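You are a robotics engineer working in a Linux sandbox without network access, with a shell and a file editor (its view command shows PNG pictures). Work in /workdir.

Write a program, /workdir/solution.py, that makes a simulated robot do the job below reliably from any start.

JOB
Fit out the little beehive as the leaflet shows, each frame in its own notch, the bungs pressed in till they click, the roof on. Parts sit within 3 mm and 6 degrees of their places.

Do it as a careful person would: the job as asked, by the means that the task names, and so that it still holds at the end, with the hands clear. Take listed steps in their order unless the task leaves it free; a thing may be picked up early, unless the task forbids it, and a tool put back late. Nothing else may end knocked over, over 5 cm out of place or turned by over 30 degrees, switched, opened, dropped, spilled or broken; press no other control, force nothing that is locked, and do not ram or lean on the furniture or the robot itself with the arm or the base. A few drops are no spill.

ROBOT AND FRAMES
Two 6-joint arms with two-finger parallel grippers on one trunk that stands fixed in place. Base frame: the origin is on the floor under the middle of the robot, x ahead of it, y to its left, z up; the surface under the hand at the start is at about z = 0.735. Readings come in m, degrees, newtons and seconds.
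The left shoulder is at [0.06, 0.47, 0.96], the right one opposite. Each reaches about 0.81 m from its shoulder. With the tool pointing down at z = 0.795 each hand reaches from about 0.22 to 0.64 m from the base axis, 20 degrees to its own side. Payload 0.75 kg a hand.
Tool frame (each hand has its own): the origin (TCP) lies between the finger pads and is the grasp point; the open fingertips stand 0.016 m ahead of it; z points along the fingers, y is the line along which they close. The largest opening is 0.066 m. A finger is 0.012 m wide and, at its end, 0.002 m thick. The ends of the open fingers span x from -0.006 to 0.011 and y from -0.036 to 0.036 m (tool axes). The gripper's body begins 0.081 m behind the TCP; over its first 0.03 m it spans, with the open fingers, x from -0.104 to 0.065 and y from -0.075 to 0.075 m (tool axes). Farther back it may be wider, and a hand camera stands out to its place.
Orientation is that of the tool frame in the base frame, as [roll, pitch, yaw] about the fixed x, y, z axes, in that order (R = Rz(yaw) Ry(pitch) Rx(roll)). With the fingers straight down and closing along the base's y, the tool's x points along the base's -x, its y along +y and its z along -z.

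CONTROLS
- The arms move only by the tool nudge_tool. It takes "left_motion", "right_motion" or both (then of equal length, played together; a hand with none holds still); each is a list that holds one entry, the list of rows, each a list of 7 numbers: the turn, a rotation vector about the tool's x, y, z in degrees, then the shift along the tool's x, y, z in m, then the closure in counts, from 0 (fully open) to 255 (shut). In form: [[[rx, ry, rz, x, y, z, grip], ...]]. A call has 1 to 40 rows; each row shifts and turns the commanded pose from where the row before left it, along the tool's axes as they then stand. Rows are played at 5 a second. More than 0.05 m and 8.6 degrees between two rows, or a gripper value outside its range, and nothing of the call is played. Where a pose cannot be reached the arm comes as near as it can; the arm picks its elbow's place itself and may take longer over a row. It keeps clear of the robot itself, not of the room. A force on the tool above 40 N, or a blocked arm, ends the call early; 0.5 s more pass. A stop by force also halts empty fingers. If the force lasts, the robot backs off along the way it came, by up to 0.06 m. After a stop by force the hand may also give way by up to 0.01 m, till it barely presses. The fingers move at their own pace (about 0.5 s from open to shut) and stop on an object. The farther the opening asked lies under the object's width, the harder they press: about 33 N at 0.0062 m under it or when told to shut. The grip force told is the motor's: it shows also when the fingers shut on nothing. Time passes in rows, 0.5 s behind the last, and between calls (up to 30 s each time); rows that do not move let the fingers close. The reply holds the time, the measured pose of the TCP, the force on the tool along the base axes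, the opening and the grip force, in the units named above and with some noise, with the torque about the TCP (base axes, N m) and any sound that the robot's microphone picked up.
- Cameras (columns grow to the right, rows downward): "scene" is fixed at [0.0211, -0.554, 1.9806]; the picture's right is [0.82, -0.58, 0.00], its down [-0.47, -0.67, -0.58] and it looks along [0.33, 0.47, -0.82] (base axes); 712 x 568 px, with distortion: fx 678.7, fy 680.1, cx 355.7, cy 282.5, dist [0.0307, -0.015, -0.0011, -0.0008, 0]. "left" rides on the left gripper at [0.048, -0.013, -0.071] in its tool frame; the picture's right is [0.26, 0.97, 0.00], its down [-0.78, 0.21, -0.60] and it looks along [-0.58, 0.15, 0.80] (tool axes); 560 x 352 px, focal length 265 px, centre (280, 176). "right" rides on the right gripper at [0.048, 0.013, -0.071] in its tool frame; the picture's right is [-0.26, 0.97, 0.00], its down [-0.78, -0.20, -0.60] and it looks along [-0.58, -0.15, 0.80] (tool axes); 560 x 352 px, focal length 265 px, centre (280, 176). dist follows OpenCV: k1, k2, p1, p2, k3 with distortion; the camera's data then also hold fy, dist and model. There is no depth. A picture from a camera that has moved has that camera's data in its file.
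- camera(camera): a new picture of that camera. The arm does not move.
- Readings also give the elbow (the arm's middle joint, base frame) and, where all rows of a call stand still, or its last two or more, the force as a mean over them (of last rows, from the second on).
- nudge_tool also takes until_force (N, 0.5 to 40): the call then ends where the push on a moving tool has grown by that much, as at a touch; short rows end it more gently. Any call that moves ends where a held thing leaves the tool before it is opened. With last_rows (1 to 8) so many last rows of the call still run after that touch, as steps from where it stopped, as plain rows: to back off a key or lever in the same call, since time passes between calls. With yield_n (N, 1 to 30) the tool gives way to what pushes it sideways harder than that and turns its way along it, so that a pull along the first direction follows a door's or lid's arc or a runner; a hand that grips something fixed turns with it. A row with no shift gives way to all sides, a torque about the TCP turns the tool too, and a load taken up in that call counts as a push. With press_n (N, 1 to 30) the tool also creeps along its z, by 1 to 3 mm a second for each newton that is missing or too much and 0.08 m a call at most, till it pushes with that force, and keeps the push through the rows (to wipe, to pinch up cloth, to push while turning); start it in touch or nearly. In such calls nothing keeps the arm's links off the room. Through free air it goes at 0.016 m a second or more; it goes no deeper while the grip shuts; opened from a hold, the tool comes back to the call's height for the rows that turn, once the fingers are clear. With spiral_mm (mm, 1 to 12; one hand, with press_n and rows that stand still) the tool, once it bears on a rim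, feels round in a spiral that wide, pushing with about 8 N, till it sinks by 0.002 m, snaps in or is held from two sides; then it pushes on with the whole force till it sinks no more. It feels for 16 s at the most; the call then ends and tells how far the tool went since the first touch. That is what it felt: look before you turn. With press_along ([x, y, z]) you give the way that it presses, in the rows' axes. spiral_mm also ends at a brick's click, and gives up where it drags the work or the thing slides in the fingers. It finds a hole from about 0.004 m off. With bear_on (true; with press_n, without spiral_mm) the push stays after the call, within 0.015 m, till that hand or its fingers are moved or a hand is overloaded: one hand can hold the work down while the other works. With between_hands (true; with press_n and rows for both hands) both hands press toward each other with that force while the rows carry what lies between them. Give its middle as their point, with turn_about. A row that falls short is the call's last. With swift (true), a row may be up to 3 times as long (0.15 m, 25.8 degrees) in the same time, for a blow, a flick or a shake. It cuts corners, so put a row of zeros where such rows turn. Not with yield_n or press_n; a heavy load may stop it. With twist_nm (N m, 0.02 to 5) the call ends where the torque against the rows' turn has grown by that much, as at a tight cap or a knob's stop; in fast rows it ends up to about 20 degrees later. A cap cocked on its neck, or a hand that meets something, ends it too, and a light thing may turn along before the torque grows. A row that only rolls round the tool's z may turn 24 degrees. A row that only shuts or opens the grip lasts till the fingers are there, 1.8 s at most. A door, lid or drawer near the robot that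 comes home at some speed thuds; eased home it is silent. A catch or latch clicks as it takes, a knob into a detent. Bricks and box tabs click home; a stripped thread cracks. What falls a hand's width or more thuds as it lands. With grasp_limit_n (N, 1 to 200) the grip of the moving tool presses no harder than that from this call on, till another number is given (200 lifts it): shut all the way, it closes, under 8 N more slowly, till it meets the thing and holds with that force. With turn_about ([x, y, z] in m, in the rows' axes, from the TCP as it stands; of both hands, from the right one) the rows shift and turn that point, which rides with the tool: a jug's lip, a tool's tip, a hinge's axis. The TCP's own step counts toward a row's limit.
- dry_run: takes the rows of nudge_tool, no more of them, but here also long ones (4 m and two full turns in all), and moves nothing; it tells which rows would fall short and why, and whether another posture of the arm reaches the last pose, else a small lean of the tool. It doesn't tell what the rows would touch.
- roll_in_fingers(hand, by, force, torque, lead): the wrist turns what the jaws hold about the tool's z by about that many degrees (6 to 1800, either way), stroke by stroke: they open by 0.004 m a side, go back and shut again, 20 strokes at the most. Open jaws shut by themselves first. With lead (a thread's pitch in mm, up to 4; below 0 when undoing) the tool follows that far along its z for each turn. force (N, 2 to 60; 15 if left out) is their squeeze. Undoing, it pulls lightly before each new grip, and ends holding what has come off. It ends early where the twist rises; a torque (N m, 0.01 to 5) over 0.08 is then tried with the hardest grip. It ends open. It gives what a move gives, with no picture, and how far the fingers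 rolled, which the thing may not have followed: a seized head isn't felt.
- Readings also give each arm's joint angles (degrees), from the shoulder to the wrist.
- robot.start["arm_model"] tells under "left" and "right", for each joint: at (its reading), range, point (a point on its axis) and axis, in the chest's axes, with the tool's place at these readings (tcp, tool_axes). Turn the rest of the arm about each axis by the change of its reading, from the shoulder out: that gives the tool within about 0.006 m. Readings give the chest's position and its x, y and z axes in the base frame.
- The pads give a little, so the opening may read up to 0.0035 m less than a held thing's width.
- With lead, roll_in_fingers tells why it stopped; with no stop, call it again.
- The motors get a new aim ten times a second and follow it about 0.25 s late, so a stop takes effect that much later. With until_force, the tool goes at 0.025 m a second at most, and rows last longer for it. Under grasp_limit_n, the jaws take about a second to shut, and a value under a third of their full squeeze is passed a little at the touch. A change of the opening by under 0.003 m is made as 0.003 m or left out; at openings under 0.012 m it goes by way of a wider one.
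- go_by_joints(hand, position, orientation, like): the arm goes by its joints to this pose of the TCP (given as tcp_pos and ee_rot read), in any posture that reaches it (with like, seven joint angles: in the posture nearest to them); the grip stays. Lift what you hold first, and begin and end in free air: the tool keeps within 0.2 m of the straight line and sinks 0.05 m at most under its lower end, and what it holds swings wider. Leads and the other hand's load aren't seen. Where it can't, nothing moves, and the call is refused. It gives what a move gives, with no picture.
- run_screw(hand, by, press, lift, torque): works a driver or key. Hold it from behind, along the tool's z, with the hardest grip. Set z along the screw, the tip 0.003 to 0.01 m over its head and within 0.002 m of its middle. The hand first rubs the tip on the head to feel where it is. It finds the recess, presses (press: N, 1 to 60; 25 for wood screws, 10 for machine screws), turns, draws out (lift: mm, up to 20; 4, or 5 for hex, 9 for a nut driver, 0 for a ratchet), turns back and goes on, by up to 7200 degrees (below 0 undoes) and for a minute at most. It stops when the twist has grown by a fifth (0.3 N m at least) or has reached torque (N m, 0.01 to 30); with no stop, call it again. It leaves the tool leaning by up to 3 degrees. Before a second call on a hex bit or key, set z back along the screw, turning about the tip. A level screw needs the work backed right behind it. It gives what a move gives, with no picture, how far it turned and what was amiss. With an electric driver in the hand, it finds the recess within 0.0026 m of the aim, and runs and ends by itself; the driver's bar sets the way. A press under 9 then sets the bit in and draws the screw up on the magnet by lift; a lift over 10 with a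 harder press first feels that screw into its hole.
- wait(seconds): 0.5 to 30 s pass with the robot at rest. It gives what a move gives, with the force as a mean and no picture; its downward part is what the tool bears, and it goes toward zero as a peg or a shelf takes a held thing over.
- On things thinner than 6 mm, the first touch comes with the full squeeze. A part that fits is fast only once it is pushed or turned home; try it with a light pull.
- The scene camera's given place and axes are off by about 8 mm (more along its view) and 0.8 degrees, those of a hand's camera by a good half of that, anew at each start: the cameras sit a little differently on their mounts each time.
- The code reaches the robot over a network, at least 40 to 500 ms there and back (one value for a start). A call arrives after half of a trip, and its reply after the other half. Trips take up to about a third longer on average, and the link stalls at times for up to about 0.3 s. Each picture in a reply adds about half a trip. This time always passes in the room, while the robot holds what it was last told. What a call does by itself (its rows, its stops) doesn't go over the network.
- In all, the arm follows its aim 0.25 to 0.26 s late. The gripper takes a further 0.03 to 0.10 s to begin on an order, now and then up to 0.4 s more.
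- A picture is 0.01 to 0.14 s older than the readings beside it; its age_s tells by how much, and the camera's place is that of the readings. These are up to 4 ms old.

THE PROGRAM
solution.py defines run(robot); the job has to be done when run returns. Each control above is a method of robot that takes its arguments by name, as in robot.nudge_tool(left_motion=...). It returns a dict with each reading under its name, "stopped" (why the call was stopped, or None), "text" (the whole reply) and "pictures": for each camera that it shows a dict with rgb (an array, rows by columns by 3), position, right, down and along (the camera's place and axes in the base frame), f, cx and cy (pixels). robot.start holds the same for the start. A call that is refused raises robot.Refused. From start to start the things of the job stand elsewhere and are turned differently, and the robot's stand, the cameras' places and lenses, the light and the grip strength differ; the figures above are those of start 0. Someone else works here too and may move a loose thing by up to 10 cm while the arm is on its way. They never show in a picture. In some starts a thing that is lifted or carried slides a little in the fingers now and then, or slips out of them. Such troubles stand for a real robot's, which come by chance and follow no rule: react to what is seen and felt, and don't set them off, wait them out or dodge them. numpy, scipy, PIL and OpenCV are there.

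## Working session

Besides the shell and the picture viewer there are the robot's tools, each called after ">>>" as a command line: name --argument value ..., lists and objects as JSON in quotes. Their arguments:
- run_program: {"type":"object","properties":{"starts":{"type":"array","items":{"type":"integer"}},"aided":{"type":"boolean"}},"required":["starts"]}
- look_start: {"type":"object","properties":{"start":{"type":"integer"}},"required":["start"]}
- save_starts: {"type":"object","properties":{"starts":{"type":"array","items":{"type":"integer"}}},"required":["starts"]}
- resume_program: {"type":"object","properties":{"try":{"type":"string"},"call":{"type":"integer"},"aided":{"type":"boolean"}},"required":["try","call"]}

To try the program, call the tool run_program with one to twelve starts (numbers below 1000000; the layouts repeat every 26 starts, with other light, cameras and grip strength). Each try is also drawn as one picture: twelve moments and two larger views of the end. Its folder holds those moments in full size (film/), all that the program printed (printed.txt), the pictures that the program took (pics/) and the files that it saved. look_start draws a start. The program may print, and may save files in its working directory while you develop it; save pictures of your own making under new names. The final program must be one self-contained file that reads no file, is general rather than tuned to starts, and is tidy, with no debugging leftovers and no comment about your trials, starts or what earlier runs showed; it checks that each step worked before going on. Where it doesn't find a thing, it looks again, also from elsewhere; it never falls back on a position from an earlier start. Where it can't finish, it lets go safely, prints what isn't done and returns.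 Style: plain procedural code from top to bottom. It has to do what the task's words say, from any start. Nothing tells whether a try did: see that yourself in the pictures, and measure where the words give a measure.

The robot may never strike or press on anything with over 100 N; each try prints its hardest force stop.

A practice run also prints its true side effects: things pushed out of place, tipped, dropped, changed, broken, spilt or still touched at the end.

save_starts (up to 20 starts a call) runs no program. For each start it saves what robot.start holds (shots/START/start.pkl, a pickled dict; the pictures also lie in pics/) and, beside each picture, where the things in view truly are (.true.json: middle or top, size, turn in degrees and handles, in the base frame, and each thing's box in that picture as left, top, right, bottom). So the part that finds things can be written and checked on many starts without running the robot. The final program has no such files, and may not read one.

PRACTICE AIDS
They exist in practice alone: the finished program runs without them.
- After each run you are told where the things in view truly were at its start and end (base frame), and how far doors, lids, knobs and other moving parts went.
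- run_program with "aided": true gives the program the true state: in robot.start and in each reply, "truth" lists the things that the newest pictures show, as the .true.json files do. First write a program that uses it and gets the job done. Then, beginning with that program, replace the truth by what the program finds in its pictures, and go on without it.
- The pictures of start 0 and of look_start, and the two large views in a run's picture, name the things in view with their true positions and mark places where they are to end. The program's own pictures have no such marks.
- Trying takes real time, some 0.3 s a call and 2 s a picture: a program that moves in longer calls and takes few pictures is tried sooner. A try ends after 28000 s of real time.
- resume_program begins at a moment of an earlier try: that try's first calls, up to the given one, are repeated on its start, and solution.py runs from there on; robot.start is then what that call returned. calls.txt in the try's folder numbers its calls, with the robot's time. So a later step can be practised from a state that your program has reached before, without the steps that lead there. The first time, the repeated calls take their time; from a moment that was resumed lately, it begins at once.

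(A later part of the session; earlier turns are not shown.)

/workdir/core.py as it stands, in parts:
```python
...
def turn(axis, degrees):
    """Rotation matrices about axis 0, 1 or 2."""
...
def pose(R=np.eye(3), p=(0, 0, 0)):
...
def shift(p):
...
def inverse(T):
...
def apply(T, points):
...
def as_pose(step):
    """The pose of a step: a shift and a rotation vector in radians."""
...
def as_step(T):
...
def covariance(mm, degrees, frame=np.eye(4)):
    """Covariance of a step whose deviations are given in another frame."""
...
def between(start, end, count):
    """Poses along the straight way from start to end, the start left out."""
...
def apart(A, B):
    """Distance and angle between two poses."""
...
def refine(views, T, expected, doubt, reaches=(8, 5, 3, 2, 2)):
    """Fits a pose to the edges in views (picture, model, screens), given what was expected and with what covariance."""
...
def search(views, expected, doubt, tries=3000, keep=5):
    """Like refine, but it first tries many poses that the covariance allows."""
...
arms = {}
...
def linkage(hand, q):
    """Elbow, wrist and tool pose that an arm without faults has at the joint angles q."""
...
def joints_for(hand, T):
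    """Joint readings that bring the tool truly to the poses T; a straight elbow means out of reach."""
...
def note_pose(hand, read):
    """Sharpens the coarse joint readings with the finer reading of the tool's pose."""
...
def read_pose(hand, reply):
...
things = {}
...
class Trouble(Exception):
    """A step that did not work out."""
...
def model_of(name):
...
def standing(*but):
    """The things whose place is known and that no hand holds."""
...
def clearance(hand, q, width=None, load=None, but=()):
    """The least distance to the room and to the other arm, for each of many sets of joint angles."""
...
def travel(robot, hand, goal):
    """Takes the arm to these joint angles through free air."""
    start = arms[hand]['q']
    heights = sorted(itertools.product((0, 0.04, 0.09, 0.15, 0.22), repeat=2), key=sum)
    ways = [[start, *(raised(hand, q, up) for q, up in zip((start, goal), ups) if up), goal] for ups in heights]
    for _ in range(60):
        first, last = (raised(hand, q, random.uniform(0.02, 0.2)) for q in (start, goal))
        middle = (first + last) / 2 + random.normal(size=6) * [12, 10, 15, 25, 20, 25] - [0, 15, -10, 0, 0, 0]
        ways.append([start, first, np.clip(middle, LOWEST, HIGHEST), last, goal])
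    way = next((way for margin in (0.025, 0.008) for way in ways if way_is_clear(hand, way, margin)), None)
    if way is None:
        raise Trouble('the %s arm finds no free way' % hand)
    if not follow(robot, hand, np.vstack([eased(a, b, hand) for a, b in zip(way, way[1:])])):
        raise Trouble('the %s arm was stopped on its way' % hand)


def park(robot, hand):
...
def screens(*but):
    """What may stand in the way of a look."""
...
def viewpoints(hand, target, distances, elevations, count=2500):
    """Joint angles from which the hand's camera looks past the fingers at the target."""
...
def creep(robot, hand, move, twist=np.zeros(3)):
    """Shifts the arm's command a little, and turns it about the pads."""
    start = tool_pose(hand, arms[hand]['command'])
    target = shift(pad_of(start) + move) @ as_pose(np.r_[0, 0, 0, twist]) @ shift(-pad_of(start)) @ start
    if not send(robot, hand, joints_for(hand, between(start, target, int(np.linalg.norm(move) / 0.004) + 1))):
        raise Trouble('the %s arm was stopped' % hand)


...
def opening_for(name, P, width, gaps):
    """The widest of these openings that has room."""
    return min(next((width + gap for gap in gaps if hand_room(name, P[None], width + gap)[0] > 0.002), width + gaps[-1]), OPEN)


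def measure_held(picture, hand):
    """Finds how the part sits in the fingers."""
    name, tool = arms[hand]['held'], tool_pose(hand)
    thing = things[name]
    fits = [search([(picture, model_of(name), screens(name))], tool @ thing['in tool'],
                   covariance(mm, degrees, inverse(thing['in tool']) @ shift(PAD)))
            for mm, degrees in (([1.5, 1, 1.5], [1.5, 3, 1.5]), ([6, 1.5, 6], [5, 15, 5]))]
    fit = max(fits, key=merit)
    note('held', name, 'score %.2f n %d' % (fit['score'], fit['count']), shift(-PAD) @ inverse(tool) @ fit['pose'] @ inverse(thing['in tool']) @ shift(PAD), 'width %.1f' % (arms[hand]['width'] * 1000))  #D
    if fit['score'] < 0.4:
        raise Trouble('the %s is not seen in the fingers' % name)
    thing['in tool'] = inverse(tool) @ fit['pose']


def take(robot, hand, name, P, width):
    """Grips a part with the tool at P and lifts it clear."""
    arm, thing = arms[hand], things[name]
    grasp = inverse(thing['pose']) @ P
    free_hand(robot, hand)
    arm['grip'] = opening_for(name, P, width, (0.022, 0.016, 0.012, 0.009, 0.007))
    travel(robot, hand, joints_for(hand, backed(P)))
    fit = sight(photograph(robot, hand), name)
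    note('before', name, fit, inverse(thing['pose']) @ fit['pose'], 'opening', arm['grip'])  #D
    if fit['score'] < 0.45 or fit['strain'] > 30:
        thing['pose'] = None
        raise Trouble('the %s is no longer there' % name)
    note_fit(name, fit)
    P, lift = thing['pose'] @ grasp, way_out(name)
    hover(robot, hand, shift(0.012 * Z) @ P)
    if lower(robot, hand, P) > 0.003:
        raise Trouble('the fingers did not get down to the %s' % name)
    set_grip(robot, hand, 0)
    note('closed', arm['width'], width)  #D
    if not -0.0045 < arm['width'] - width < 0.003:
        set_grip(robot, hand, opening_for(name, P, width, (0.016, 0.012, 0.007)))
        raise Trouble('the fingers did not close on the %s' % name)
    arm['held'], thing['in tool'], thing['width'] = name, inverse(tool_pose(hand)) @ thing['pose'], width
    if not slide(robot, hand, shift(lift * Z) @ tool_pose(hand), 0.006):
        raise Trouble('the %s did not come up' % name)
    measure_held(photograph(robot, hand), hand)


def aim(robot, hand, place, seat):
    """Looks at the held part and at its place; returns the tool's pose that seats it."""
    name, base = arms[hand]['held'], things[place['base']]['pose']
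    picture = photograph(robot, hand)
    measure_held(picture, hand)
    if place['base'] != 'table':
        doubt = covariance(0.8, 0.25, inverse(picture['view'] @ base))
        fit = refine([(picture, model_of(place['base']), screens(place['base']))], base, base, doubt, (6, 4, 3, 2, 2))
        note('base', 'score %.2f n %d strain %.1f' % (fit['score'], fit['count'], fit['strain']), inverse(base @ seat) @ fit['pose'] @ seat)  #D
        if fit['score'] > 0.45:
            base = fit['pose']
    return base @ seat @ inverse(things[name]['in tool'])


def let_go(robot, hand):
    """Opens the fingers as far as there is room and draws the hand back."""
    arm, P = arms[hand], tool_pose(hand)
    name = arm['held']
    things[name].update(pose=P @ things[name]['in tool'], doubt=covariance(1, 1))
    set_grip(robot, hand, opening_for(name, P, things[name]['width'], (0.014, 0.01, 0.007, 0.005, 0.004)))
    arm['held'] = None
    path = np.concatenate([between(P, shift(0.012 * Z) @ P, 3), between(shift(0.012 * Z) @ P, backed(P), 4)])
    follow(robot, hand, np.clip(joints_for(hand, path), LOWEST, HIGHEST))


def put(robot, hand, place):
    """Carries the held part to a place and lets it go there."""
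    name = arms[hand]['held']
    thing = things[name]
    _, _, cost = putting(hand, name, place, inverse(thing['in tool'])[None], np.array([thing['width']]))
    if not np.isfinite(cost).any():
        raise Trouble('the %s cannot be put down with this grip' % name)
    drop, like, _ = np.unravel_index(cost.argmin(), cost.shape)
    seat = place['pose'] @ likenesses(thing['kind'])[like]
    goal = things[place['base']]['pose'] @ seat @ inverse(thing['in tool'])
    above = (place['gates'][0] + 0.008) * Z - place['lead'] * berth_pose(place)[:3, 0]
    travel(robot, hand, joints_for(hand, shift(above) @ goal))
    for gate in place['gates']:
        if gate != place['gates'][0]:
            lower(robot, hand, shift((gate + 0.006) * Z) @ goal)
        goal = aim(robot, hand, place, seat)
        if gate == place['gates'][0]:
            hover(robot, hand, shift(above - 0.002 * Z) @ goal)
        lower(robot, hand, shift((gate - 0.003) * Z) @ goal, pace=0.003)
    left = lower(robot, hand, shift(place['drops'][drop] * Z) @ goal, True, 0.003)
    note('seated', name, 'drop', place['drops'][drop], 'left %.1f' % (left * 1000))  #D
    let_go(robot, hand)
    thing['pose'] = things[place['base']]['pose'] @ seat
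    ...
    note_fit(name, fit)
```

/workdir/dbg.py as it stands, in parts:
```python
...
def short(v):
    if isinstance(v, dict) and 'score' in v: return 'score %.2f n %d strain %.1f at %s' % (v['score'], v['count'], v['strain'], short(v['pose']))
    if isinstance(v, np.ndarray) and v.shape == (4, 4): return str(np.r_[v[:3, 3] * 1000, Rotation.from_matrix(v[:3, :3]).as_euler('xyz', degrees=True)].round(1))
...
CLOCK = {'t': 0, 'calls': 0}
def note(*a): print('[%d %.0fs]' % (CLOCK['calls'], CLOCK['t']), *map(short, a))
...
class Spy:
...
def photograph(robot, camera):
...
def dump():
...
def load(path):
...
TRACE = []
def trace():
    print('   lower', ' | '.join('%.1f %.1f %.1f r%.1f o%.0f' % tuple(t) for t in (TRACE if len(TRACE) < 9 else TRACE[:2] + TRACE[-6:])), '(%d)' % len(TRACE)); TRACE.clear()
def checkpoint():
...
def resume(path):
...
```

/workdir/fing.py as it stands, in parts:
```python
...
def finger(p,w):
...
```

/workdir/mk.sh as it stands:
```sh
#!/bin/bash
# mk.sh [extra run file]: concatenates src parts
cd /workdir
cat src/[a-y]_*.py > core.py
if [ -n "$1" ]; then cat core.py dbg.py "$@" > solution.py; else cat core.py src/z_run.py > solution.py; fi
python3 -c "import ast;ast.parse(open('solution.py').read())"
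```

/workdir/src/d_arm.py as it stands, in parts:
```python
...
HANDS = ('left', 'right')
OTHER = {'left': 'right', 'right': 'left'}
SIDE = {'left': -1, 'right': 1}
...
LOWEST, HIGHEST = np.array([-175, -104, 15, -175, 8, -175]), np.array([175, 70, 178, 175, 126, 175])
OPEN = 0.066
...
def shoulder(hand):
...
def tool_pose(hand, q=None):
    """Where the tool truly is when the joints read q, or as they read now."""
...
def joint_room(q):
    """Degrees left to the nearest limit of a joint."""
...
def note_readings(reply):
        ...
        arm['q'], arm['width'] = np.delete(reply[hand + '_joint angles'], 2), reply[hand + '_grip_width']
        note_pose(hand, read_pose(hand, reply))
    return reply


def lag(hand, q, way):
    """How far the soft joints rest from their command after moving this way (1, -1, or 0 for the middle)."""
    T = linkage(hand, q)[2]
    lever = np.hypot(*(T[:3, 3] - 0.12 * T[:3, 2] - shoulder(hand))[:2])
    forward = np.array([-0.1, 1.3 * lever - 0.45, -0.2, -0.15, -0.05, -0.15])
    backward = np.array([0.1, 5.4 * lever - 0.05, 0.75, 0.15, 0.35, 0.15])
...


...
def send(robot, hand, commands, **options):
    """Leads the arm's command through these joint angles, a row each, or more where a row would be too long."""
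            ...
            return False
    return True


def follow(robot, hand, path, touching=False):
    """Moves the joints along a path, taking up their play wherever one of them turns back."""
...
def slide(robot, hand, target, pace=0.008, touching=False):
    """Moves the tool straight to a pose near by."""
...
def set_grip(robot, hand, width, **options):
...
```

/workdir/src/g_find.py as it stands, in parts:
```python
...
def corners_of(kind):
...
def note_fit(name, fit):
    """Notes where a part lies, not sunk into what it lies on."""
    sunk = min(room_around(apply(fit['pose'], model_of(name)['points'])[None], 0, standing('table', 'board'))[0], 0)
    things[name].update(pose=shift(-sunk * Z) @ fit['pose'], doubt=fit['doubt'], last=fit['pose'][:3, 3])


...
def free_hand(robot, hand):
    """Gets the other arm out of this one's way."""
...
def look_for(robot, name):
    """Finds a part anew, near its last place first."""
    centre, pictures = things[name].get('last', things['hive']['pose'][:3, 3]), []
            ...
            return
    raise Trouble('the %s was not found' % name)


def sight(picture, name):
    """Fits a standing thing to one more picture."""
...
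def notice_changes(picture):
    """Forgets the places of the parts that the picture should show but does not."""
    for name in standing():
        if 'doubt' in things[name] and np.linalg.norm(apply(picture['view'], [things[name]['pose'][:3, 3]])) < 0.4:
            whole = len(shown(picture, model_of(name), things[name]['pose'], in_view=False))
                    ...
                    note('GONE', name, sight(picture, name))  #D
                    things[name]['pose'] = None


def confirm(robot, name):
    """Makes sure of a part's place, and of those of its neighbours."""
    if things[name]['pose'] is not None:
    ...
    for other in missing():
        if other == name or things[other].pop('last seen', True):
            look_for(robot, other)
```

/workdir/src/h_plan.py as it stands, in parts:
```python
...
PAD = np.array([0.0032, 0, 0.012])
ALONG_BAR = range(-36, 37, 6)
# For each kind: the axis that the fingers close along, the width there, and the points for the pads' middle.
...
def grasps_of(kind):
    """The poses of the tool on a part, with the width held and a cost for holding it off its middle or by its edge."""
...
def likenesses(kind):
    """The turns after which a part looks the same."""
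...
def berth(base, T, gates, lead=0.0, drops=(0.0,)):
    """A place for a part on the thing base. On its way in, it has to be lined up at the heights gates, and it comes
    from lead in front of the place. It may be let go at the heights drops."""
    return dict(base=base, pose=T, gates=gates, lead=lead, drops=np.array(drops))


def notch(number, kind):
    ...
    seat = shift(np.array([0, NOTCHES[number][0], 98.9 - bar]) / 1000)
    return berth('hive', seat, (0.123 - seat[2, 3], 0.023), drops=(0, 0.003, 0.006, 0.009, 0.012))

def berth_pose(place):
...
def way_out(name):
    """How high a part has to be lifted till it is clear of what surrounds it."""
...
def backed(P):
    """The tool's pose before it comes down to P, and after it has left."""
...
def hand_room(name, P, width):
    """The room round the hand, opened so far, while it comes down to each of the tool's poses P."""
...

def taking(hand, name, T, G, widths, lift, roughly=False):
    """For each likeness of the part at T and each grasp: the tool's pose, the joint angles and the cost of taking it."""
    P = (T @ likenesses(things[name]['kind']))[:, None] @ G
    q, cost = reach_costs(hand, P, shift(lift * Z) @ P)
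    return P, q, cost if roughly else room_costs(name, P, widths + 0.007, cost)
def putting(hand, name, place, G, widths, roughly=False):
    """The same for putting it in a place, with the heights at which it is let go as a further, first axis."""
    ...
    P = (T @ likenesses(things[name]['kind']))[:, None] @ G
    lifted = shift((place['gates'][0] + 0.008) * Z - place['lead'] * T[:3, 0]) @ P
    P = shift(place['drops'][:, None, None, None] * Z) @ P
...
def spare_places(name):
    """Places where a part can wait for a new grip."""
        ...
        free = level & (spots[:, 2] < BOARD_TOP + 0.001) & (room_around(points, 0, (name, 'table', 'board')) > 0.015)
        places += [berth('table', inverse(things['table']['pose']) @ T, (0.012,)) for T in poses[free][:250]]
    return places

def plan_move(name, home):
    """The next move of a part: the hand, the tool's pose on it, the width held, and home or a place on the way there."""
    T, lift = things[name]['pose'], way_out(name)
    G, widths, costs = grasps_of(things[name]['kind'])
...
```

```bash
cd /workdir && cat > t34.py <<'E'
import pickle,sys,numpy as np
np.set_printoptions(precision=2,suppress=True,linewidth=200)
R=sum((pickle.load(open(f'runs/{r}/R.pkl','rb')) for r in sys.argv[1:]),[])
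for v in sorted({r[1] for r in R}):
    print(v)
    for n in range(4):
        T=[r[2] for r in R if r[1]==v and r[0]==n]
        first=np.array([t[0] for t in T]); last=np.array([t[-1] for t in T])
        late=np.vstack([t[t[:,2]>-6] for t in T])
        print('  pose',n,'start',first[:,:3].mean(0),first[:,:3].std(0),'late rms',np.sqrt((late[:,:2]**2).mean(0)),'max',np.abs(late[:,:2]).max(0),'rot',np.linalg.norm(late[:,3:6],axis=1).max().round(2),'z end',last[:,2].mean().round(1),last[:,2].max().round(1),'steps',np.mean([len(t) for t in T]).round(1),'Fz max',max(t[:,6].max() for t in T))
E
python3 t34.py 023_start16 023_start4
```

```text
('A', 0.5)
  pose 0 start [  0.98  -0.01 -13.3 ] [1.23 1.63 4.9 ] late rms [1.16 0.67] max [2.48 1.98] rot 1.13 z end 0.6 1.8 steps 5.8 Fz max 4.0
  pose 1 start [  0.81   0.22 -14.45] [0.74 0.68 0.7 ] late rms [0.97 0.35] max [2.43 0.62] rot 1.0 z end 0.6 2.4 steps 6.7 Fz max 3.7
  pose 2 start [ -0.27   0.61 -15.42] [0.81 1.34 1.74] late rms [0.87 0.53] max [1.79 1.09] rot 0.67 z end 1.3 2.9 steps 7.5 Fz max 5.0
  pose 3 start [  0.65   0.57 -16.18] [0.64 0.85 0.86] late rms [1.2  0.36] max [2.67 0.67] rot 0.88 z end 0.1 1.5 steps 7.0 Fz max 5.2
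('A', 0.9)
  pose 0 start [  0.4    0.77 -15.64] [0.66 0.65 3.81] late rms [0.6 0.5] max [1.3  1.05] rot 0.87 z end 0.6 2.5 steps 6.8 Fz max 4.6
  pose 1 start [  0.98  -0.08 -14.62] [1.16 0.88 1.56] late rms [0.8  0.54] max [1.6  0.95] rot 1.03 z end 1.7 4.9 steps 6.5 Fz max 4.0
  pose 2 start [  0.28   0.7  -15.73] [0.85 0.98 1.59] late rms [0.79 0.53] max [2.15 1.42] rot 1.3 z end -0.0 0.6 steps 6.3 Fz max 4.3
  pose 3 start [  0.68   0.89 -15.79] [0.41 0.78 0.44] late rms [0.67 0.75] max [1.46 1.2 ] rot 0.8 z end 0.5 2.6 steps 7.2 Fz max 4.9
('B', 0.7, 0)
  pose 0 start [  0.94   0.16 -13.84] [1.25 0.92 1.43] late rms [0.7  0.67] max [1.42 1.98] rot 0.94 z end 1.0 2.8 steps 6.0 Fz max 3.8
  pose 1 start [  1.48  -0.37 -14.15] [1.02 1.05 1.17] late rms [0.77 0.71] max [1.59 1.4 ] rot 0.69 z end 1.9 3.4 steps 6.3 Fz max 3.9
  pose 2 start [  0.73  -0.13 -15.16] [0.56 1.21 0.79] late rms [0.78 0.64] max [1.68 1.28] rot 0.82 z end 0.2 1.4 steps 6.2 Fz max 3.8
  pose 3 start [  0.39   0.31 -15.47] [0.66 0.59 0.79] late rms [0.75 0.56] max [1.95 1.84] rot 0.98 z end 0.1 1.1 steps 7.7 Fz max 4.7
('B', 0.7, 0.7)
  pose 0 start [  1.16   0.4  -12.46] [0.96 1.02 2.4 ] late rms [0.61 0.57] max [1.39 0.98] rot 0.87 z end 0.8 2.7 steps 6.3 Fz max 3.6
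  pose 1 start [  0.94  -0.95 -13.77] [1.28 0.93 1.65] late rms [0.81 0.67] max [1.7  1.35] rot 0.85 z end 1.7 4.1 steps 6.3 Fz max 3.6
  pose 2 start [  0.96   0.47 -14.56] [0.94 0.67 1.49] late rms [1.27 0.37] max [2.85 0.88] rot 0.96 z end 1.1 2.8 steps 6.8 Fz max 4.1
  pose 3 start [  1.3    0.33 -16.1 ] [1.07 0.79 0.6 ] late rms [0.65 0.44] max [1.42 0.83] rot 0.98 z end 0.8 1.5 steps 7.7 Fz max 4.5
('C', 0.7)
  pose 0 start [  0.53   0.21 -14.26] [0.9  0.99 1.29] late rms [0.58 0.5 ] max [0.98 0.94] rot 0.74 z end 0.4 3.3 steps 5.5 Fz max 3.4
  pose 1 start [  1.33   0.75 -13.17] [1.61 0.6  2.46] late rms [0.83 0.71] max [2.72 1.91] rot 0.71 z end 0.9 1.8 steps 6.8 Fz max 3.5
  pose 2 start [  0.85   0.64 -14.15] [0.77 0.7  1.46] late rms [0.76 0.61] max [1.78 1.16] rot 0.88 z end 0.9 2.5 steps 5.8 Fz max 3.9
  pose 3 start [ -0.12   0.61 -16.05] [0.69 0.61 0.37] late rms [0.81 0.78] max [1.92 2.15] rot 0.83 z end 0.7 2.2 steps 7.5 Fz max 4.8
```

```bash
cd /workdir
cat > t35.py <<'E'
exec(open('core.py').read()); exec(open('dbg.py').read())
h='right'
def logs(run):
    D=pickle.load(open(f'runs/{run}/log.pkl','rb')); L=D['log']; arms.update(D['arms']); out=[]
    T=None
    for i,l in enumerate(L):
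        if h+'_motion' not in l['k']: continue
        r=l['r']; arms[h]['q']=np.delete(r[h+'_joint angles'],2); note_pose(h,read_pose(h,r)); q=arms[h]['q'].copy()
        if T is None: T=linkage(h,l['before'][h][1])[2]
        rows=np.array(l['k'][h+'_motion'][0]); Ts=[]
        for row in rows:
            T=T@as_pose(np.r_[row[3:6],np.radians(row[:3])]); Ts.append(T)
        out.append(dict(call=l['call'],rows=rows,Ts=Ts,q=q,cmd=joints_for(h,T),F=np.array(r[h+'_wrist_force']),M=np.array(r[h+'_torque']),t=r['t']))
    return out
if __name__=='__main__':
    O=logs('021_start16')
    for a,b in list(zip(O,O[1:]))[1:26]+list(zip(O,O[1:]))[-24:]:
        print(b['call'],len(b['rows']),'dcmd',(b['cmd']-a['cmd']).round(2),'dq',(b['q']-a['q']).round(2),'e',(b['q']-b['cmd']).round(2),'M',b['M'],round(b['t']-a['t'],1))
E
python3 t35.py
```

```text
4 5 dcmd [ 0.04 -0.21 -0.22 -0.11  0.52 -0.08] dq [ 0.11 -0.28 -0.21 -0.12  0.28 -0.14] e [-0.07  0.54  1.04  0.28 -0.05  0.2 ] M [0.12 0.01 0.13] 1.6
5 1 dcmd [ 0. -0.  0. -0.  0.  0.] dq [ 0.01  0.02 -0.01 -0.02  0.03  0.01] e [-0.07  0.56  1.02  0.26 -0.02  0.21] M [ 0.14 -0.01  0.12] 0.8
6 1 dcmd [-0.    0.07  0.26 -0.14 -0.22  0.27] dq [ 0.   -0.01  0.03 -0.16 -0.    0.1 ] e [-0.06  0.49  0.79  0.24  0.2   0.03] M [-0.04  0.13 -0.11] 0.8
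7 2 dcmd [-0.    0.14  0.5  -0.28 -0.43  0.54] dq [-0.01  0.41  0.04 -0.14 -0.16  0.25] e [-0.07  0.76  0.33  0.38  0.47 -0.26] M [-0.15  0.15 -0.19] 1.0
8 1 dcmd [-0.  0. -0.  0.  0. -0.] dq [ 0.   -0.01 -0.   -0.    0.   -0.  ] e [-0.07  0.75  0.33  0.38  0.48 -0.26] M [-0.12  0.11 -0.21] 0.8
9 1 dcmd [-0.    0.08  0.24 -0.14 -0.21  0.27] dq [ 0.01  0.19 -0.02 -0.14 -0.12  0.2 ] e [-0.05  0.87  0.08  0.37  0.57 -0.34] M [-0.09  0.14 -0.19] 0.8
10 2 dcmd [-0.    0.16  0.46 -0.28 -0.42  0.53] dq [-0.    0.05  0.12 -0.29 -0.51  0.59] e [-0.05  0.75 -0.26  0.35  0.48 -0.28] M [-0.13  0.12 -0.16] 1.0
11 1 dcmd [0. 0. 0. 0. 0. 0.] dq [0. 0. 0. 0. 0. 0.] e [-0.05  0.75 -0.26  0.35  0.48 -0.28] M [-0.12  0.13 -0.18] 0.8
12 1 dcmd [-0.    0.09  0.22 -0.14 -0.21  0.26] dq [-0.02  0.01  0.37 -0.11 -0.22  0.37] e [-0.08  0.68 -0.11  0.38  0.46 -0.18] M [-0.13  0.18 -0.16] 0.8
13 2 dcmd [-0.    0.18  0.42 -0.28 -0.4   0.52] dq [ 0.03  0.29  0.22 -0.22 -0.24  0.43] e [-0.05  0.79 -0.3   0.44  0.62 -0.27] M [-0.11  0.14 -0.18] 1.0
14 1 dcmd [ 0.  0. -0.  0.  0.  0.] dq [-0.01  0.01 -0.01 -0.   -0.01 -0.  ] e [-0.06  0.8  -0.31  0.44  0.61 -0.27] M [-0.13  0.17 -0.19] 0.8
15 1 dcmd [-0.    0.1   0.2  -0.14 -0.2   0.26] dq [-0.    0.01  0.58 -0.26 -0.44  0.43] e [-0.06  0.71  0.07  0.32  0.37 -0.11] M [-0.14  0.14 -0.16] 0.8
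16 2 dcmd [-0.    0.2   0.38 -0.28 -0.39  0.52] dq [-0.02  0.26  0.01 -0.13 -0.19  0.25] e [-0.08  0.77 -0.3   0.46  0.57 -0.37] M [-0.15  0.17 -0.17] 1.0
17 1 dcmd [0. 0. 0. 0. 0. 0.] dq [0. 0. 0. 0. 0. 0.] e [-0.08  0.77 -0.3   0.46  0.57 -0.37] M [-0.14  0.12 -0.21] 0.7
18 1 dcmd [-0.    0.1   0.18 -0.14 -0.19  0.26] dq [ 0.03  0.24 -0.   -0.09 -0.07  0.17] e [-0.05  0.9  -0.49  0.51  0.69 -0.46] M [-0.11  0.12 -0.21] 0.8
19 2 dcmd [-0.    0.22  0.35 -0.28 -0.38  0.51] dq [-0.02  0.17  0.6  -0.4  -0.56  0.73] e [-0.06  0.85 -0.24  0.39  0.51 -0.23] M [-0.14  0.11 -0.18] 1.0
20 1 dcmd [ 0.  0.  0.  0.  0. -0.] dq [-0.    0.01  0.   -0.   -0.    0.  ] e [-0.06  0.86 -0.24  0.39  0.5  -0.23] M [-0.1   0.17 -0.18] 0.8
21 1 dcmd [-0.    0.11  0.17 -0.14 -0.18  0.25] dq [ 0.03  0.13  0.02 -0.09 -0.04  0.13] e [-0.03  0.87 -0.39  0.44  0.65 -0.35] M [-0.13  0.15 -0.17] 0.8
22 2 dcmd [-0.    0.23  0.32 -0.28 -0.36  0.5 ] dq [-0.04  0.16  0.59 -0.33 -0.54  0.58] e [-0.07  0.8  -0.12  0.39  0.47 -0.27] M [-0.12  0.15 -0.18] 1.0
23 1 dcmd [ 0.  0.  0.  0.  0. -0.] dq [ 0.02  0.01  0.05 -0.07  0.01  0.05] e [-0.06  0.81 -0.07  0.33  0.48 -0.22] M [-0.13  0.11 -0.18] 0.8
24 1 dcmd [-0.    0.12  0.15 -0.14 -0.18  0.25] dq [-0.02  0.13 -0.06 -0.01 -0.16  0.03] e [-0.07  0.82 -0.28  0.45  0.5  -0.44] M [-0.12  0.12 -0.17] 0.8
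25 2 dcmd [-0.    0.25  0.29 -0.28 -0.35  0.5 ] dq [ 0.01  0.36  0.02 -0.19 -0.26  0.41] e [-0.06  0.93 -0.55  0.54  0.59 -0.53] M [-0.14  0.11 -0.17] 1.0
26 1 dcmd [-0.  0.  0.  0.  0.  0.] dq [-0.   -0.03  0.26 -0.11 -0.19  0.2 ] e [-0.06  0.9  -0.29  0.43  0.4  -0.33] M [-0.09  0.14 -0.22] 0.8
27 9 dcmd [-0.05 -2.03 -4.19  3.2   4.03 -5.42] dq [-0.01 -2.46 -3.28  2.8   3.51 -4.71] e [-0.02  0.48  0.62  0.03 -0.12  0.38] M [-0.09  0.01 -0.1 ] 2.4
28 1 dcmd [ 0.13 -0.38  0.72 -0.19 -0.14  0.4 ] dq [ 0.02  0.12  0.29  0.23  0.03 -0.02] e [-0.13  0.98  0.18  0.45  0.05 -0.04] M [-0.06  0.03 -0.01] 0.8
189 1 dcmd [ 0.05 -0.12  0.21 -0.03 -0.07  0.08] dq [ 0.    0.    0.02  0.   -0.    0.  ] e [ 0.04  0.58 -0.27 -0.01  0.47 -0.12] M [-0.06  0.27 -0.03] 0.8
190 9 dcmd [ 0.07 -3.45 -3.17  1.03  6.49 -1.23] dq [-0.06 -3.46 -2.59  1.11  6.2  -0.99] e [-0.09  0.57  0.31  0.07  0.18  0.11] M [-0.12  0.2  -0.02] 2.4
191 2 dcmd [-0.    0.31  0.32 -0.08 -0.62  0.13] dq [ 0.01  0.39 -0.05 -0.31 -0.5   0.13] e [-0.07  0.65 -0.06 -0.16  0.3   0.12] M [0.03 0.01 0.02] 1.0
192 2 dcmd [ 0.03  0.18  0.52 -0.1  -0.69  0.18] dq [-0.    0.29  0.05 -0.21 -0.31  0.28] e [-0.1   0.76 -0.53 -0.26  0.68  0.22] M [-0.05  0.25 -0.07] 1.0
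193 2 dcmd [-0.01  0.2   0.49 -0.09 -0.69  0.13] dq [ 0.03  0.19  0.41 -0.1  -0.64  0.09] e [-0.05  0.75 -0.61 -0.28  0.73  0.18] M [-0.07  0.23  0.  ] 1.0
194 2 dcmd [ 0.06  0.3   0.34 -0.12 -0.62  0.21] dq [ 0.01  0.22  0.5  -0.04 -0.78  0.12] e [-0.11  0.67 -0.45 -0.21  0.57  0.08] M [-0.08  0.27 -0.06] 0.9
195 2 dcmd [ 0.07  0.56 -0.09 -0.1  -0.46  0.18] dq [ 0.03  0.63 -0.   -0.14 -0.31  0.2 ] e [-0.15  0.74 -0.37 -0.26  0.71  0.1 ] M [-0.06  0.22 -0.05] 1.1
196 2 dcmd [-0.06  0.34  0.27 -0.07 -0.61  0.07] dq [-0.01  0.22  0.12 -0.06 -0.58  0.04] e [-0.1   0.62 -0.51 -0.25  0.75  0.07] M [-0.05  0.24 -0.04] 1.0
197 2 dcmd [-0.01  0.25  0.43 -0.1  -0.66  0.14] dq [-0.02  0.21  0.41 -0.03 -0.68  0.13] e [-0.11  0.58 -0.53 -0.18  0.73  0.06] M [-0.04  0.23 -0.05] 0.9
198 2 dcmd [-0.27  0.31  0.33  0.02 -0.67 -0.18] dq [-0.    0.4   0.34 -0.07 -0.74  0.03] e [ 0.15  0.67 -0.51 -0.27  0.66  0.27] M [-0.06  0.22 -0.06] 1.0
199 2 dcmd [-0.17  0.25  0.43 -0.03 -0.69 -0.06] dq [-0.12  0.22  0.42 -0.02 -0.61  0.04] e [ 0.21  0.64 -0.52 -0.26  0.74  0.37] M [-0.08  0.23 -0.06] 1.0
200 2 dcmd [ 0.11  0.38  0.22 -0.15 -0.57  0.28] dq [-0.04  0.29  0.32 -0.11 -0.66  0.06] e [ 0.06  0.56 -0.41 -0.22  0.65  0.15] M [-0.09  0.2  -0.04] 1.0
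201 2 dcmd [-0.16  0.12  0.64 -0.06 -0.78 -0.01] dq [-0.09  0.19  0.52 -0.07 -0.7   0.03] e [ 0.14  0.63 -0.54 -0.23  0.73  0.2 ] M [-0.08  0.25 -0.08] 1.0
202 2 dcmd [ 0.08  0.54 -0.06 -0.12 -0.46  0.22] dq [-0.03  0.61  0.08 -0.09 -0.55  0.15] e [ 0.03  0.69 -0.4  -0.2   0.64  0.14] M [-0.05  0.23 -0.03] 1.0
203 2 dcmd [ 0.09  0.45  0.1  -0.14 -0.52  0.25] dq [ 0.01  0.28  0.14 -0.12 -0.53  0.23] e [-0.05  0.52 -0.36 -0.18  0.64  0.11] M [-0.07  0.24 -0.05] 1.0
204 2 dcmd [ 0.12  0.31  0.34 -0.18 -0.61  0.32] dq [ 0.1   0.44  0.15 -0.19 -0.44  0.5 ] e [-0.07  0.65 -0.55 -0.2   0.81  0.29] M [-0.08  0.26 -0.05] 1.0
205 2 dcmd [-0.    0.57 -0.1  -0.09 -0.46  0.12] dq [ 0.02  0.49  0.23 -0.15 -0.67  0.12] e [-0.05  0.58 -0.21 -0.26  0.6   0.29] M [-0.07  0.25 -0.02] 1.0
206 2 dcmd [ 0.09  0.44  0.1  -0.15 -0.52  0.27] dq [ 0.02  0.6  -0.06 -0.14 -0.49  0.2 ] e [-0.12  0.73 -0.38 -0.25  0.63  0.21] M [-0.02  0.23 -0.08] 1.0
207 2 dcmd [-0.1   0.45  0.09 -0.06 -0.55  0.02] dq [-0.02  0.51 -0.   -0.01 -0.42 -0.02] e [-0.04  0.79 -0.46 -0.2   0.76  0.17] M [-0.07  0.23 -0.06] 1.0
208 2 dcmd [ 0.01  0.55 -0.08 -0.11 -0.46  0.15] dq [ 0.01  0.39  0.03 -0.1  -0.43  0.12] e [-0.04  0.63 -0.36 -0.19  0.79  0.14] M [-0.08  0.25 -0.07] 1.0
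209 2 dcmd [ 0.1   0.45  0.09 -0.17 -0.52  0.29] dq [-0.02  0.41 -0.04 -0.19 -0.6   0.28] e [-0.16  0.59 -0.5  -0.22  0.7   0.13] M [-0.05  0.24 -0.07] 1.0
210 2 dcmd [ 0.03  0.51 -0.02 -0.12 -0.48  0.18] dq [ 0.08  0.5   0.15 -0.22 -0.57  0.31] e [-0.11  0.58 -0.33 -0.31  0.61  0.26] M [-0.04  0.23 -0.04] 1.0
211 2 dcmd [ 0.08  0.37  0.23 -0.18 -0.58  0.29] dq [-0.02  0.48  0.04 -0.13 -0.49  0.17] e [-0.21  0.69 -0.53 -0.26  0.7   0.14] M [-0.1   0.22 -0.05] 1.0
212 2 dcmd [ 0.03  0.27  0.41 -0.18 -0.66  0.25] dq [ 0.11  0.11  0.64 -0.19 -0.75  0.37] e [-0.12  0.52 -0.3  -0.27  0.61  0.26] M [-0.08  0.22 -0.06] 1.2
```

```bash
cd /workdir && cp -r src v/src_bak1 && python3 - <<'E'
import re
def sub(f,a,b):
    s=open(f).read(); assert s.count(a)==1,(f,a,s.count(a)); open(f,'w').write(s.replace(a,b))
sub('src/d_arm.py',"""        note_pose(hand, read_pose(hand, reply))
    return reply""","""        arm['force'] = np.array(reply[hand + '_wrist_force'])
        note_pose(hand, read_pose(hand, reply))
    return reply""")
sub('src/d_arm.py','''def lag(hand, q, way):
    """How far the soft joints rest from their command after moving this way (1, -1, or 0 for the middle)."""
    T = linkage(hand, q)[2]
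    lever = np.hypot(*(T[:3, 3] - 0.12 * T[:3, 2] - shoulder(hand))[:2])
''','''def lever_of(hand, q):
    T = linkage(hand, q)[2]
    return np.hypot(*(T[:3, 3] - 0.12 * T[:3, 2] - shoulder(hand))[:2])


def lag(hand, q, way):
    """How far the soft joints rest from their command after moving this way (1, -1, or 0 for the middle)."""
    lever = lever_of(hand, q)
''')
# finding
sub('src/g_find.py','''    """Finds a part anew, near its last place first."""''','''    """Looks for a part anew, near its last place first, and tells whether it was found."""''')
sub('src/g_find.py','''            return
    raise Trouble('the %s was not found' % name)
''','''            return True
    return False
''')
sub('src/g_find.py','''        if 'doubt' in things[name] and np.linalg''','''        if things[name].get('loose') and np.linalg''')
sub('src/g_find.py','''doubt=fit['doubt'], last=fit['pose'][:3, 3])''','''doubt=fit['doubt'], last=fit['pose'][:3, 3], loose=True, lost=False)''')
sub('src/g_find.py','''        if other == name or things[other].pop('last seen', True):
            look_for(robot, other)''','''        if other == name or not things[other].get('lost'):
            things[other]['lost'] = not look_for(robot, other)
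    if things[name]['pose'] is None:
        raise Trouble('the %s was not found' % name)
''')
# planning
sub('src/h_plan.py','''    """A place for a part on the thing base. On its way in, it has to be lined up at the heights gates, and it comes
    from lead in front of the place. It may be let go at the heights drops."""''','''    """A place for a part on the thing base. On its way in, it passes narrow mouths at the heights gates, and it comes
    from lead in front of the place. It may be let go at the heights drops."""''')
sub('src/h_plan.py',"(0.123 - seat[2, 3], 0.023), drops","(0.117 - seat[2, 3], 0.018), drops")
sub('src/h_plan.py',"(place['gates'][0] + 0.008) * Z","(place['gates'][0] + ABOVE) * Z")
sub('src/h_plan.py',"ALONG_BAR =","ABOVE = 0.014\nALONG_BAR =")
sub('src/h_plan.py',"inverse(things['table']['pose']) @ T, (0.012,))","inverse(things['table']['pose']) @ T, (0.0,))")
s=open('src/h_plan.py').read()
s=s[:s.index('def plan_move')]+'''def leaning(degrees):
    """Leans the tool about its pads, toward one finger."""
    return shift(PAD) @ pose(turn(0, degrees)) @ shift(-PAD)


def moves_of(name, home, lean):
    """Moves that bring a part home, or to a place on the way there, each with its cost."""
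    T, lift = things[name]['pose'], way_out(name)
    G, widths, costs = grasps_of(things[name]['kind'])
    takes = {hand: taking(hand, name, T, G @ leaning(lean), widths, lift) for hand in HANDS}

    def best_move(hand, place, roughly=False):
        P, q, cost = takes[hand]
        k = np.flatnonzero(np.isfinite(cost.min(0)))
        _, end_q, end_cost = putting(hand, name, place, G[k], widths[k], roughly)
        total = costs[k] + cost[:, None, k] + end_cost.min(0) + np.abs(q[:, None, k] - end_q[0])[..., 3:].sum(-1) / 200
        if not np.isfinite(total).any():
            return np.inf, None
        like, _, best = np.unravel_index(total.argmin(), total.shape)
        grasp = likenesses(things[name]['kind'])[like] @ G[k[best]]
        return total.min(), dict(hand=hand, grasp=grasp, lean=leaning(lean), width=widths[k[best]], place=place)

    def onward(hand, place, roughly=False):
        k = np.flatnonzero(np.isfinite(ends[hand]))
        lift = place['gates'][0] + ABOVE
        return (ends[hand][k] + taking(hand, name, berth_pose(place), G[k], widths[k], lift, roughly)[2]).min(initial=np.inf)

    moves = [best_move(hand, home) for hand in HANDS]
    if min(cost for cost, _ in moves) > 12 and any(np.isfinite(cost).any() for _, _, cost in takes.values()):
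        ends = {hand: costs + putting(hand, name, home, G, widths)[2].min((0, 1)) for hand in HANDS}
        places = spare_places(name)
        rough = [min(best_move(hand, place, True)[0] for hand in HANDS) + min(onward(hand, place, True) for hand in HANDS) for place in places]
        for number in np.argsort(rough)[:min(25, np.isfinite(rough).sum())]:
            cost, move = min((best_move(hand, places[number]) for hand in HANDS), key=lambda one: one[0])
            moves.append((cost + min(onward(hand, places[number]) for hand in HANDS), move))
    return moves


def plan_move(name, home):
    """The next move of a part: the hand, its grasp and lean, the width held, and the place to bring it to."""
    for leans in ((0,), (5, -5), (10, -10), (15, -15)):
        cost, move = min((one for lean in leans for one in moves_of(name, home, lean)), key=lambda one: one[0])
        if np.isfinite(cost):
            note('PLAN', name, move['hand'], cost, leans[0], things[name]['pose'] @ move['grasp'], move['place'] is home)  #D
            return move
    raise Trouble('no grip on the %s leads to its place' % name)


def homes():
    """The parts in the leaflet's order, each with its kind and its place."""
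    frames = [('honey', 4), ('foundation', 3), ('brood', 2), ('foundation', 1), ('honey', 0)]
    return [('entrance block', 'block', berth('hive', shift([-0.07255, 0, 0.0218]), (0.018,), lead=0.012)),
            ('landing board', 'landing', berth('hive', shift([-0.105, 0, 0.0118]), (0.013,))),
            *(('frame %d' % (number + 1), kind, notch(number, kind)) for kind, number in frames),
            ('queen excluder', 'excluder', notch(5, 'excluder')), ('feeder', 'feeder', notch(6, 'feeder')),
            ('crown board', 'crown', berth('hive', shift([0, 0, 0.1115]), (0.005,))),
            ('first bung', 'bung', berth('crown board', shift([0, 0.0696, 0.0036]), (0.007,))),
            ('second bung', 'bung', berth('crown board', shift([0, -0.0696, 0.0036]), (0.007,))),
            ('roof', 'roof', berth('hive', shift([0, 0, 0.109]), (0.034,)))]


'''
open('src/h_plan.py','w').write(s)
E
cat > src/i_move.py <<'E'
# ---------------------------------------------------------------- taking and putting

def pad_of(T):
    return apply(T, [PAD])[0]


def creep(robot, hand, move, twist=np.zeros(3)):
    """Shifts the arm's command a little, and turns it about the pads."""
    start = tool_pose(hand, arms[hand]['command'])
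    target = shift(pad_of(start) + move) @ as_pose(np.r_[0, 0, 0, twist]) @ shift(-pad_of(start)) @ start
    if not send(robot, hand, joints_for(hand, between(start, target, int(np.linalg.norm(move) / 0.004) + 1))):
        raise Trouble('the %s arm was stopped' % hand)


def hover(robot, hand, P):
    """Goes straight to P and ends with the joints' play taken up downward, so that the tool can creep down from there."""
    start = tool_pose(hand)
    length, angle = apart(start, P)
    path = joints_for(hand, between(start, P, int(max(length / 0.008, angle / 3)) + 1))
    higher = path - np.outer(np.linspace(0, 1, len(path) + 1)[1:], [0, 0.7, 0.7, 0, -1.4, 0])
    if not follow(robot, hand, np.clip(np.vstack([higher, (higher[-1] + path[-1]) / 2, path[-1]]), LOWEST, HIGHEST)):
        raise Trouble('the %s arm was stopped' % hand)


def lower(robot, hand, goal, pace=0.004, guided=False):
    """Creeps down to goal, keeping the tool over it, and stops early at a touch. Returns the height that is left."""
    arm, owed = arms[hand], 0
    while True:
        now = tool_pose(hand)
        error, twist = pad_of(goal) - pad_of(now), as_step(goal @ inverse(now))[3:]
        TRACE.append(np.r_[error * 1000, np.degrees(np.linalg.norm(twist)), owed * 1000, arm['force'][2]])  #D
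        friction = 2.1 / max(lever_of(hand, arm['q']), 0.2)
        if error[2] > -0.0007 or owed > 0.018 or (owed > 0.003 and arm['force'][2] > friction + 2):
            trace()  #D
            return -error[2]
        sideways = np.clip(0.5 * error[:2], -0.0005, 0.0005) if guided else np.clip(0.8 * error[:2], -0.003, 0.003)
        down = np.clip(-0.3 * error[2], 0.0015, pace)
        creep(robot, hand, np.r_[sideways, -down], twist * (not guided and np.linalg.norm(twist) > np.radians(0.8)))
        owed = max(0, owed + down + pad_of(tool_pose(hand))[2] - pad_of(now)[2])


def lift(robot, hand, height):
    if not slide(robot, hand, shift(height * Z) @ tool_pose(hand), 0.006, True):
        raise Trouble('the %s arm was stopped while lifting' % hand)


def opening_for(name, P, width, gaps):
    """The widest of these openings that has room."""
    return min(next((width + gap for gap in gaps if hand_room(name, P[None], width + gap)[0] > 0.002), width + gaps[-1]), OPEN)


def measure_held(picture, hand):
    """Finds how the part sits in the fingers."""
    name, tool = arms[hand]['held'], tool_pose(hand)
    thing = things[name]
    fits = [search([(picture, model_of(name), screens(name))], tool @ thing['in tool'],
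                   covariance(mm, degrees, inverse(thing['in tool']) @ shift(PAD)))
            for mm, degrees in (([1.5, 1, 1.5], [1.5, 3, 1.5]), ([6, 1.5, 6], [5, 15, 5]))]
    fit = max(fits, key=merit)
    note('held', name, 'score %.2f n %d' % (fit['score'], fit['count']), shift(-PAD) @ inverse(tool) @ fit['pose'] @ inverse(thing['in tool']) @ shift(PAD), 'width %.1f' % (arms[hand]['width'] * 1000))  #D
    if fit['score'] < 0.4 or arms[hand]['width'] < 0.003:
        raise Trouble('the %s is not seen in the fingers' % name)
    thing['in tool'] = inverse(tool) @ fit['pose']


def take(robot, name, hand, grasp, lean, width, **_):
    """Grips a part and lifts it clear."""
    arm, thing = arms[hand], things[name]
    P = thing['pose'] @ grasp @ lean
    free_hand(robot, hand)
    arm['grip'] = opening_for(name, P, width, (0.022, 0.016, 0.012, 0.009, 0.007))
    travel(robot, hand, joints_for(hand, backed(P)))
    picture = photograph(robot, hand)
    fit = sight(picture, name)
    note('before', name, fit, inverse(thing['pose']) @ fit['pose'], 'opening', arm['grip'])  #D
    if fit['score'] < 0.45 or fit['strain'] > 30:
        thing['pose'] = None
        raise Trouble('the %s is no longer there' % name)
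    note_fit(name, fit)
    if notice_changes(picture):
        raise Trouble('something near the %s has moved' % name)
    P, height = thing['pose'] @ grasp @ lean, way_out(name)
    for _ in range(3):
        hover(robot, hand, shift(ABOVE * Z) @ P)
        if lower(robot, hand, shift(0.0005 * Z) @ P) < 0.003:
            break
        lift(robot, hand, ABOVE)
    else:
        raise Trouble('the fingers did not get down to the %s' % name)
    set_grip(robot, hand, 0)
    note('closed', arm['width'], width)  #D
    if not -0.0045 < arm['width'] - width < 0.003:
        set_grip(robot, hand, opening_for(name, P, width, (0.016, 0.012, 0.007)))
        raise Trouble('the fingers did not close on the %s' % name)
    arm['held'] = name
    thing.update({'in tool': inverse(grasp), 'width': width})
    lift(robot, hand, height)
    measure_held(photograph(robot, hand), hand)


def base_in(picture, base):
    """The pose in which the picture shows the thing that a part is to go on, or None."""
    T = things[base]['pose']
    doubt = covariance(0.8, 0.25, inverse(picture['view'] @ T))
    fit = refine([(picture, model_of(base), screens(base))], T, T, doubt, (6, 4, 3, 2, 2))
    note('base', 'score %.2f n %d strain %.1f' % (fit['score'], fit['count'], fit['strain']), inverse(T) @ fit['pose'])  #D
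    return fit['pose'] if fit['score'] > 0.45 and fit['count'] > 100 else None


def aim(robot, hand, place, seat):
    """Looks at the held part and at its place; returns the tool's pose that seats it."""
    name = arms[hand]['held']
    picture = photograph(robot, hand)
    measure_held(picture, hand)
    base = None if place['base'] == 'table' else base_in(picture, place['base'])
    return (things[place['base']]['pose'] if base is None else base) @ seat @ inverse(things[name]['in tool'])


def height_over(hand, goal):
    """How far the held part's least seated corner is above where it is with the tool at goal."""
    thing = things[arms[hand]['held']]
    corners = apply(thing['in tool'], corners_of(thing['kind']))
    return (apply(tool_pose(hand), corners) - apply(goal, corners))[:, 2].max()


def pass_gate(robot, hand, place, seat, gate):
    """Lowers the held part through a narrow mouth, with a new aim whenever it catches there."""
    goal = aim(robot, hand, place, seat)
    for _ in range(8):
        hover(robot, hand, shift((gate + 0.009) * Z - 0.1 * place['lead'] * berth_pose(place)[:3, 0]) @ goal)
        lower(robot, hand, shift(max(gate - 0.005, 0) * Z) @ goal, 0.003)
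        goal = aim(robot, hand, place, seat)
        note('gate', gate, height_over(hand, goal))  #D
        if height_over(hand, goal) < max(gate - 0.0025, 0.002):
            return goal
        lift(robot, hand, 0.01)
    raise Trouble('the %s does not go into its place' % arms[hand]['held'])


def let_go(robot, hand):
    """Opens the fingers as far as there is room and draws the hand back."""
    arm, P = arms[hand], tool_pose(hand)
    name = arm['held']
    things[name].update(pose=P @ things[name]['in tool'], doubt=covariance(1, 1))
    set_grip(robot, hand, opening_for(name, P, things[name]['width'], (0.014, 0.01, 0.007, 0.005, 0.004)))
    arm['held'] = None
    path = np.concatenate([between(P, shift(0.012 * Z) @ P, 3), between(shift(0.012 * Z) @ P, backed(P), 4)])
    follow(robot, hand, np.clip(joints_for(hand, path), LOWEST, HIGHEST), True)


def put(robot, hand, place):
    """Carries the held part to a place and lets it go there."""
    name = arms[hand]['held']
    thing = things[name]
    _, _, cost = putting(hand, name, place, inverse(thing['in tool'])[None], np.array([thing['width']]))
    if not np.isfinite(cost).any():
        raise Trouble('the %s cannot be put down with this grip' % name)
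    drop, like, _ = np.unravel_index(cost.argmin(), cost.shape)
    seat = place['pose'] @ likenesses(thing['kind'])[like]
    goal = things[place['base']]['pose'] @ seat @ inverse(thing['in tool'])
    above = (place['gates'][0] + ABOVE) * Z - place['lead'] * berth_pose(place)[:3, 0]
    travel(robot, hand, joints_for(hand, shift(above) @ goal))
    for gate in place['gates']:
        if gate != place['gates'][0]:
            lower(robot, hand, shift((gate + 0.012) * Z) @ goal, 0.008)
        goal = pass_gate(robot, hand, place, seat, gate)
    left = lower(robot, hand, shift(place['drops'][drop] * Z) @ goal, 0.003, True)
    note('seated', name, 'drop', place['drops'][drop], 'left %.1f' % (left * 1000))  #D
    let_go(robot, hand)
    thing['pose'] = things[place['base']]['pose'] @ seat
    picture = photograph(robot, hand)
    fit = search([(picture, model_of(name), screens(name))], thing['pose'], covariance([3, 3, 8], 4))
    note('after', name, 'score %.2f n %d' % (fit['score'], fit['count']), inverse(thing['pose']) @ fit['pose'])  #D
    note_fit(name, fit)
    thing['loose'] = place['base'] == 'table'
E
python3 - <<'E'
import os; os.chdir('/workdir')
def sub(f,a,b):
    s=open(f).read(); assert s.count(a)==1,(f,a,s.count(a)); open(f,'w').write(s.replace(a,b))
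sub('src/g_find.py','''    """Forgets the places of the parts that the picture should show but does not."""
''','''    """Forgets the places of the parts that the picture should show but does not, and tells whether there are any."""
    known = len(standing())
''')
sub('src/g_find.py','''                    things[name]['pose'] = None


def confirm''','''                    things[name]['pose'] = None
    return len(standing()) < known


def confirm''')
sub('src/h_plan.py',"        lift = place['gates'][0] + ABOVE\n        return (ends[hand][k] + taking(hand, name, berth_pose(place), G[k], widths[k], lift, roughly)","        up = place['gates'][0] + ABOVE\n        return (ends[hand][k] + taking(hand, name, berth_pose(place), G[k], widths[k], up, roughly)")
sub('src/h_plan.py',"    T, lift = things[name]['pose'], way_out(name)","    T, height = things[name]['pose'], way_out(name)")
sub('src/h_plan.py',"G @ leaning(lean), widths, lift)","G @ leaning(lean), widths, height)")
sub('src/h_plan.py',"def taking(hand, name, T, G, widths, lift, roughly=False)","def taking(hand, name, T, G, widths, height, roughly=False)")
sub('src/h_plan.py',"shift(lift * Z) @ P)","shift(height * Z) @ P)")
sub('dbg.py',"'%.1f %.1f %.1f r%.1f o%.0f'","'%.1f %.1f %.1f r%.1f o%.0f f%.0f'")
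E
cat > x7.py <<'E'
def side_views(robot, hand, name, count):
    other = OTHER[hand]; T = tool_pose(hand) @ things[name]['in tool']
    q = viewpoints(other, apply(T, [[0, 0, 0.0]])[0], (0.12, 0.3) if name != 'first bung' else (0.10, 0.16), (-45, 10), 6000)
    q = q[:600]; q = q[clearance(other, q, OPEN) > 0.03]
    eyes = (tool_pose(other, q) @ arms[other]['camera'])[:, :3, 3]
    chosen = [int(np.argmin(eyes[:, 2]))]
    while len(chosen) < count: chosen.append(int(np.argmax(np.min([np.linalg.norm(eyes - eyes[c], axis=1) for c in chosen], 0))))
    for c in chosen:
        try:
            arms[other]['grip'] = OPEN; travel(robot, other, q[c]); CLOCK['tag'] = name; photograph(robot, other); CLOCK['tag'] = None
        except Trouble as t: note(t)
    park(robot, other)
def run(robot):
    robot = Spy(robot)
    try:
        resume('/workdir/runs/020_start16/ck55.pkl')
        note_readings(robot.wait(seconds=0.5))
        for name, kind, home in [homes()[k] for k in (9, 10, 12)]:
            for attempt in range(3):
                try:
                    confirm(robot, name)
                    move = plan_move(name, homes()[9][2] if kind == 'bung' and 0 else home); hand = move['hand']
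                    take(robot, name, **move); break
                except Trouble as t: note(t)
            T0 = things[name]['pose']
            T = shift([0.42, -0.14 * SIDE[hand], 1.08]) @ pose(T0[:3, :3] if kind == 'bung' else np.eye(3))
            P = T @ likenesses(kind) @ inverse(things[name]['in tool']); q = joints_for(hand, P)
            q = q[np.argmax(joint_room(q))]; note('show', q)
            travel(robot, hand, q); measure_held(photograph(robot, hand), hand); note('force', arms[hand]['force'])
            side_views(robot, hand, name, 4)
            put(robot, hand, berth('table', inverse(things['table']['pose']) @ T0, (0.0,)))
    finally:
        dump()
E
./mk.sh x7.py && sed -n 54,57p runs/020_start16/calls.txt | cut -c1-200
```

```text
54 194.8 s nudge_tool
55 194.9 s camera
56 218.6 s nudge_tool
57 218.7 s camera
```

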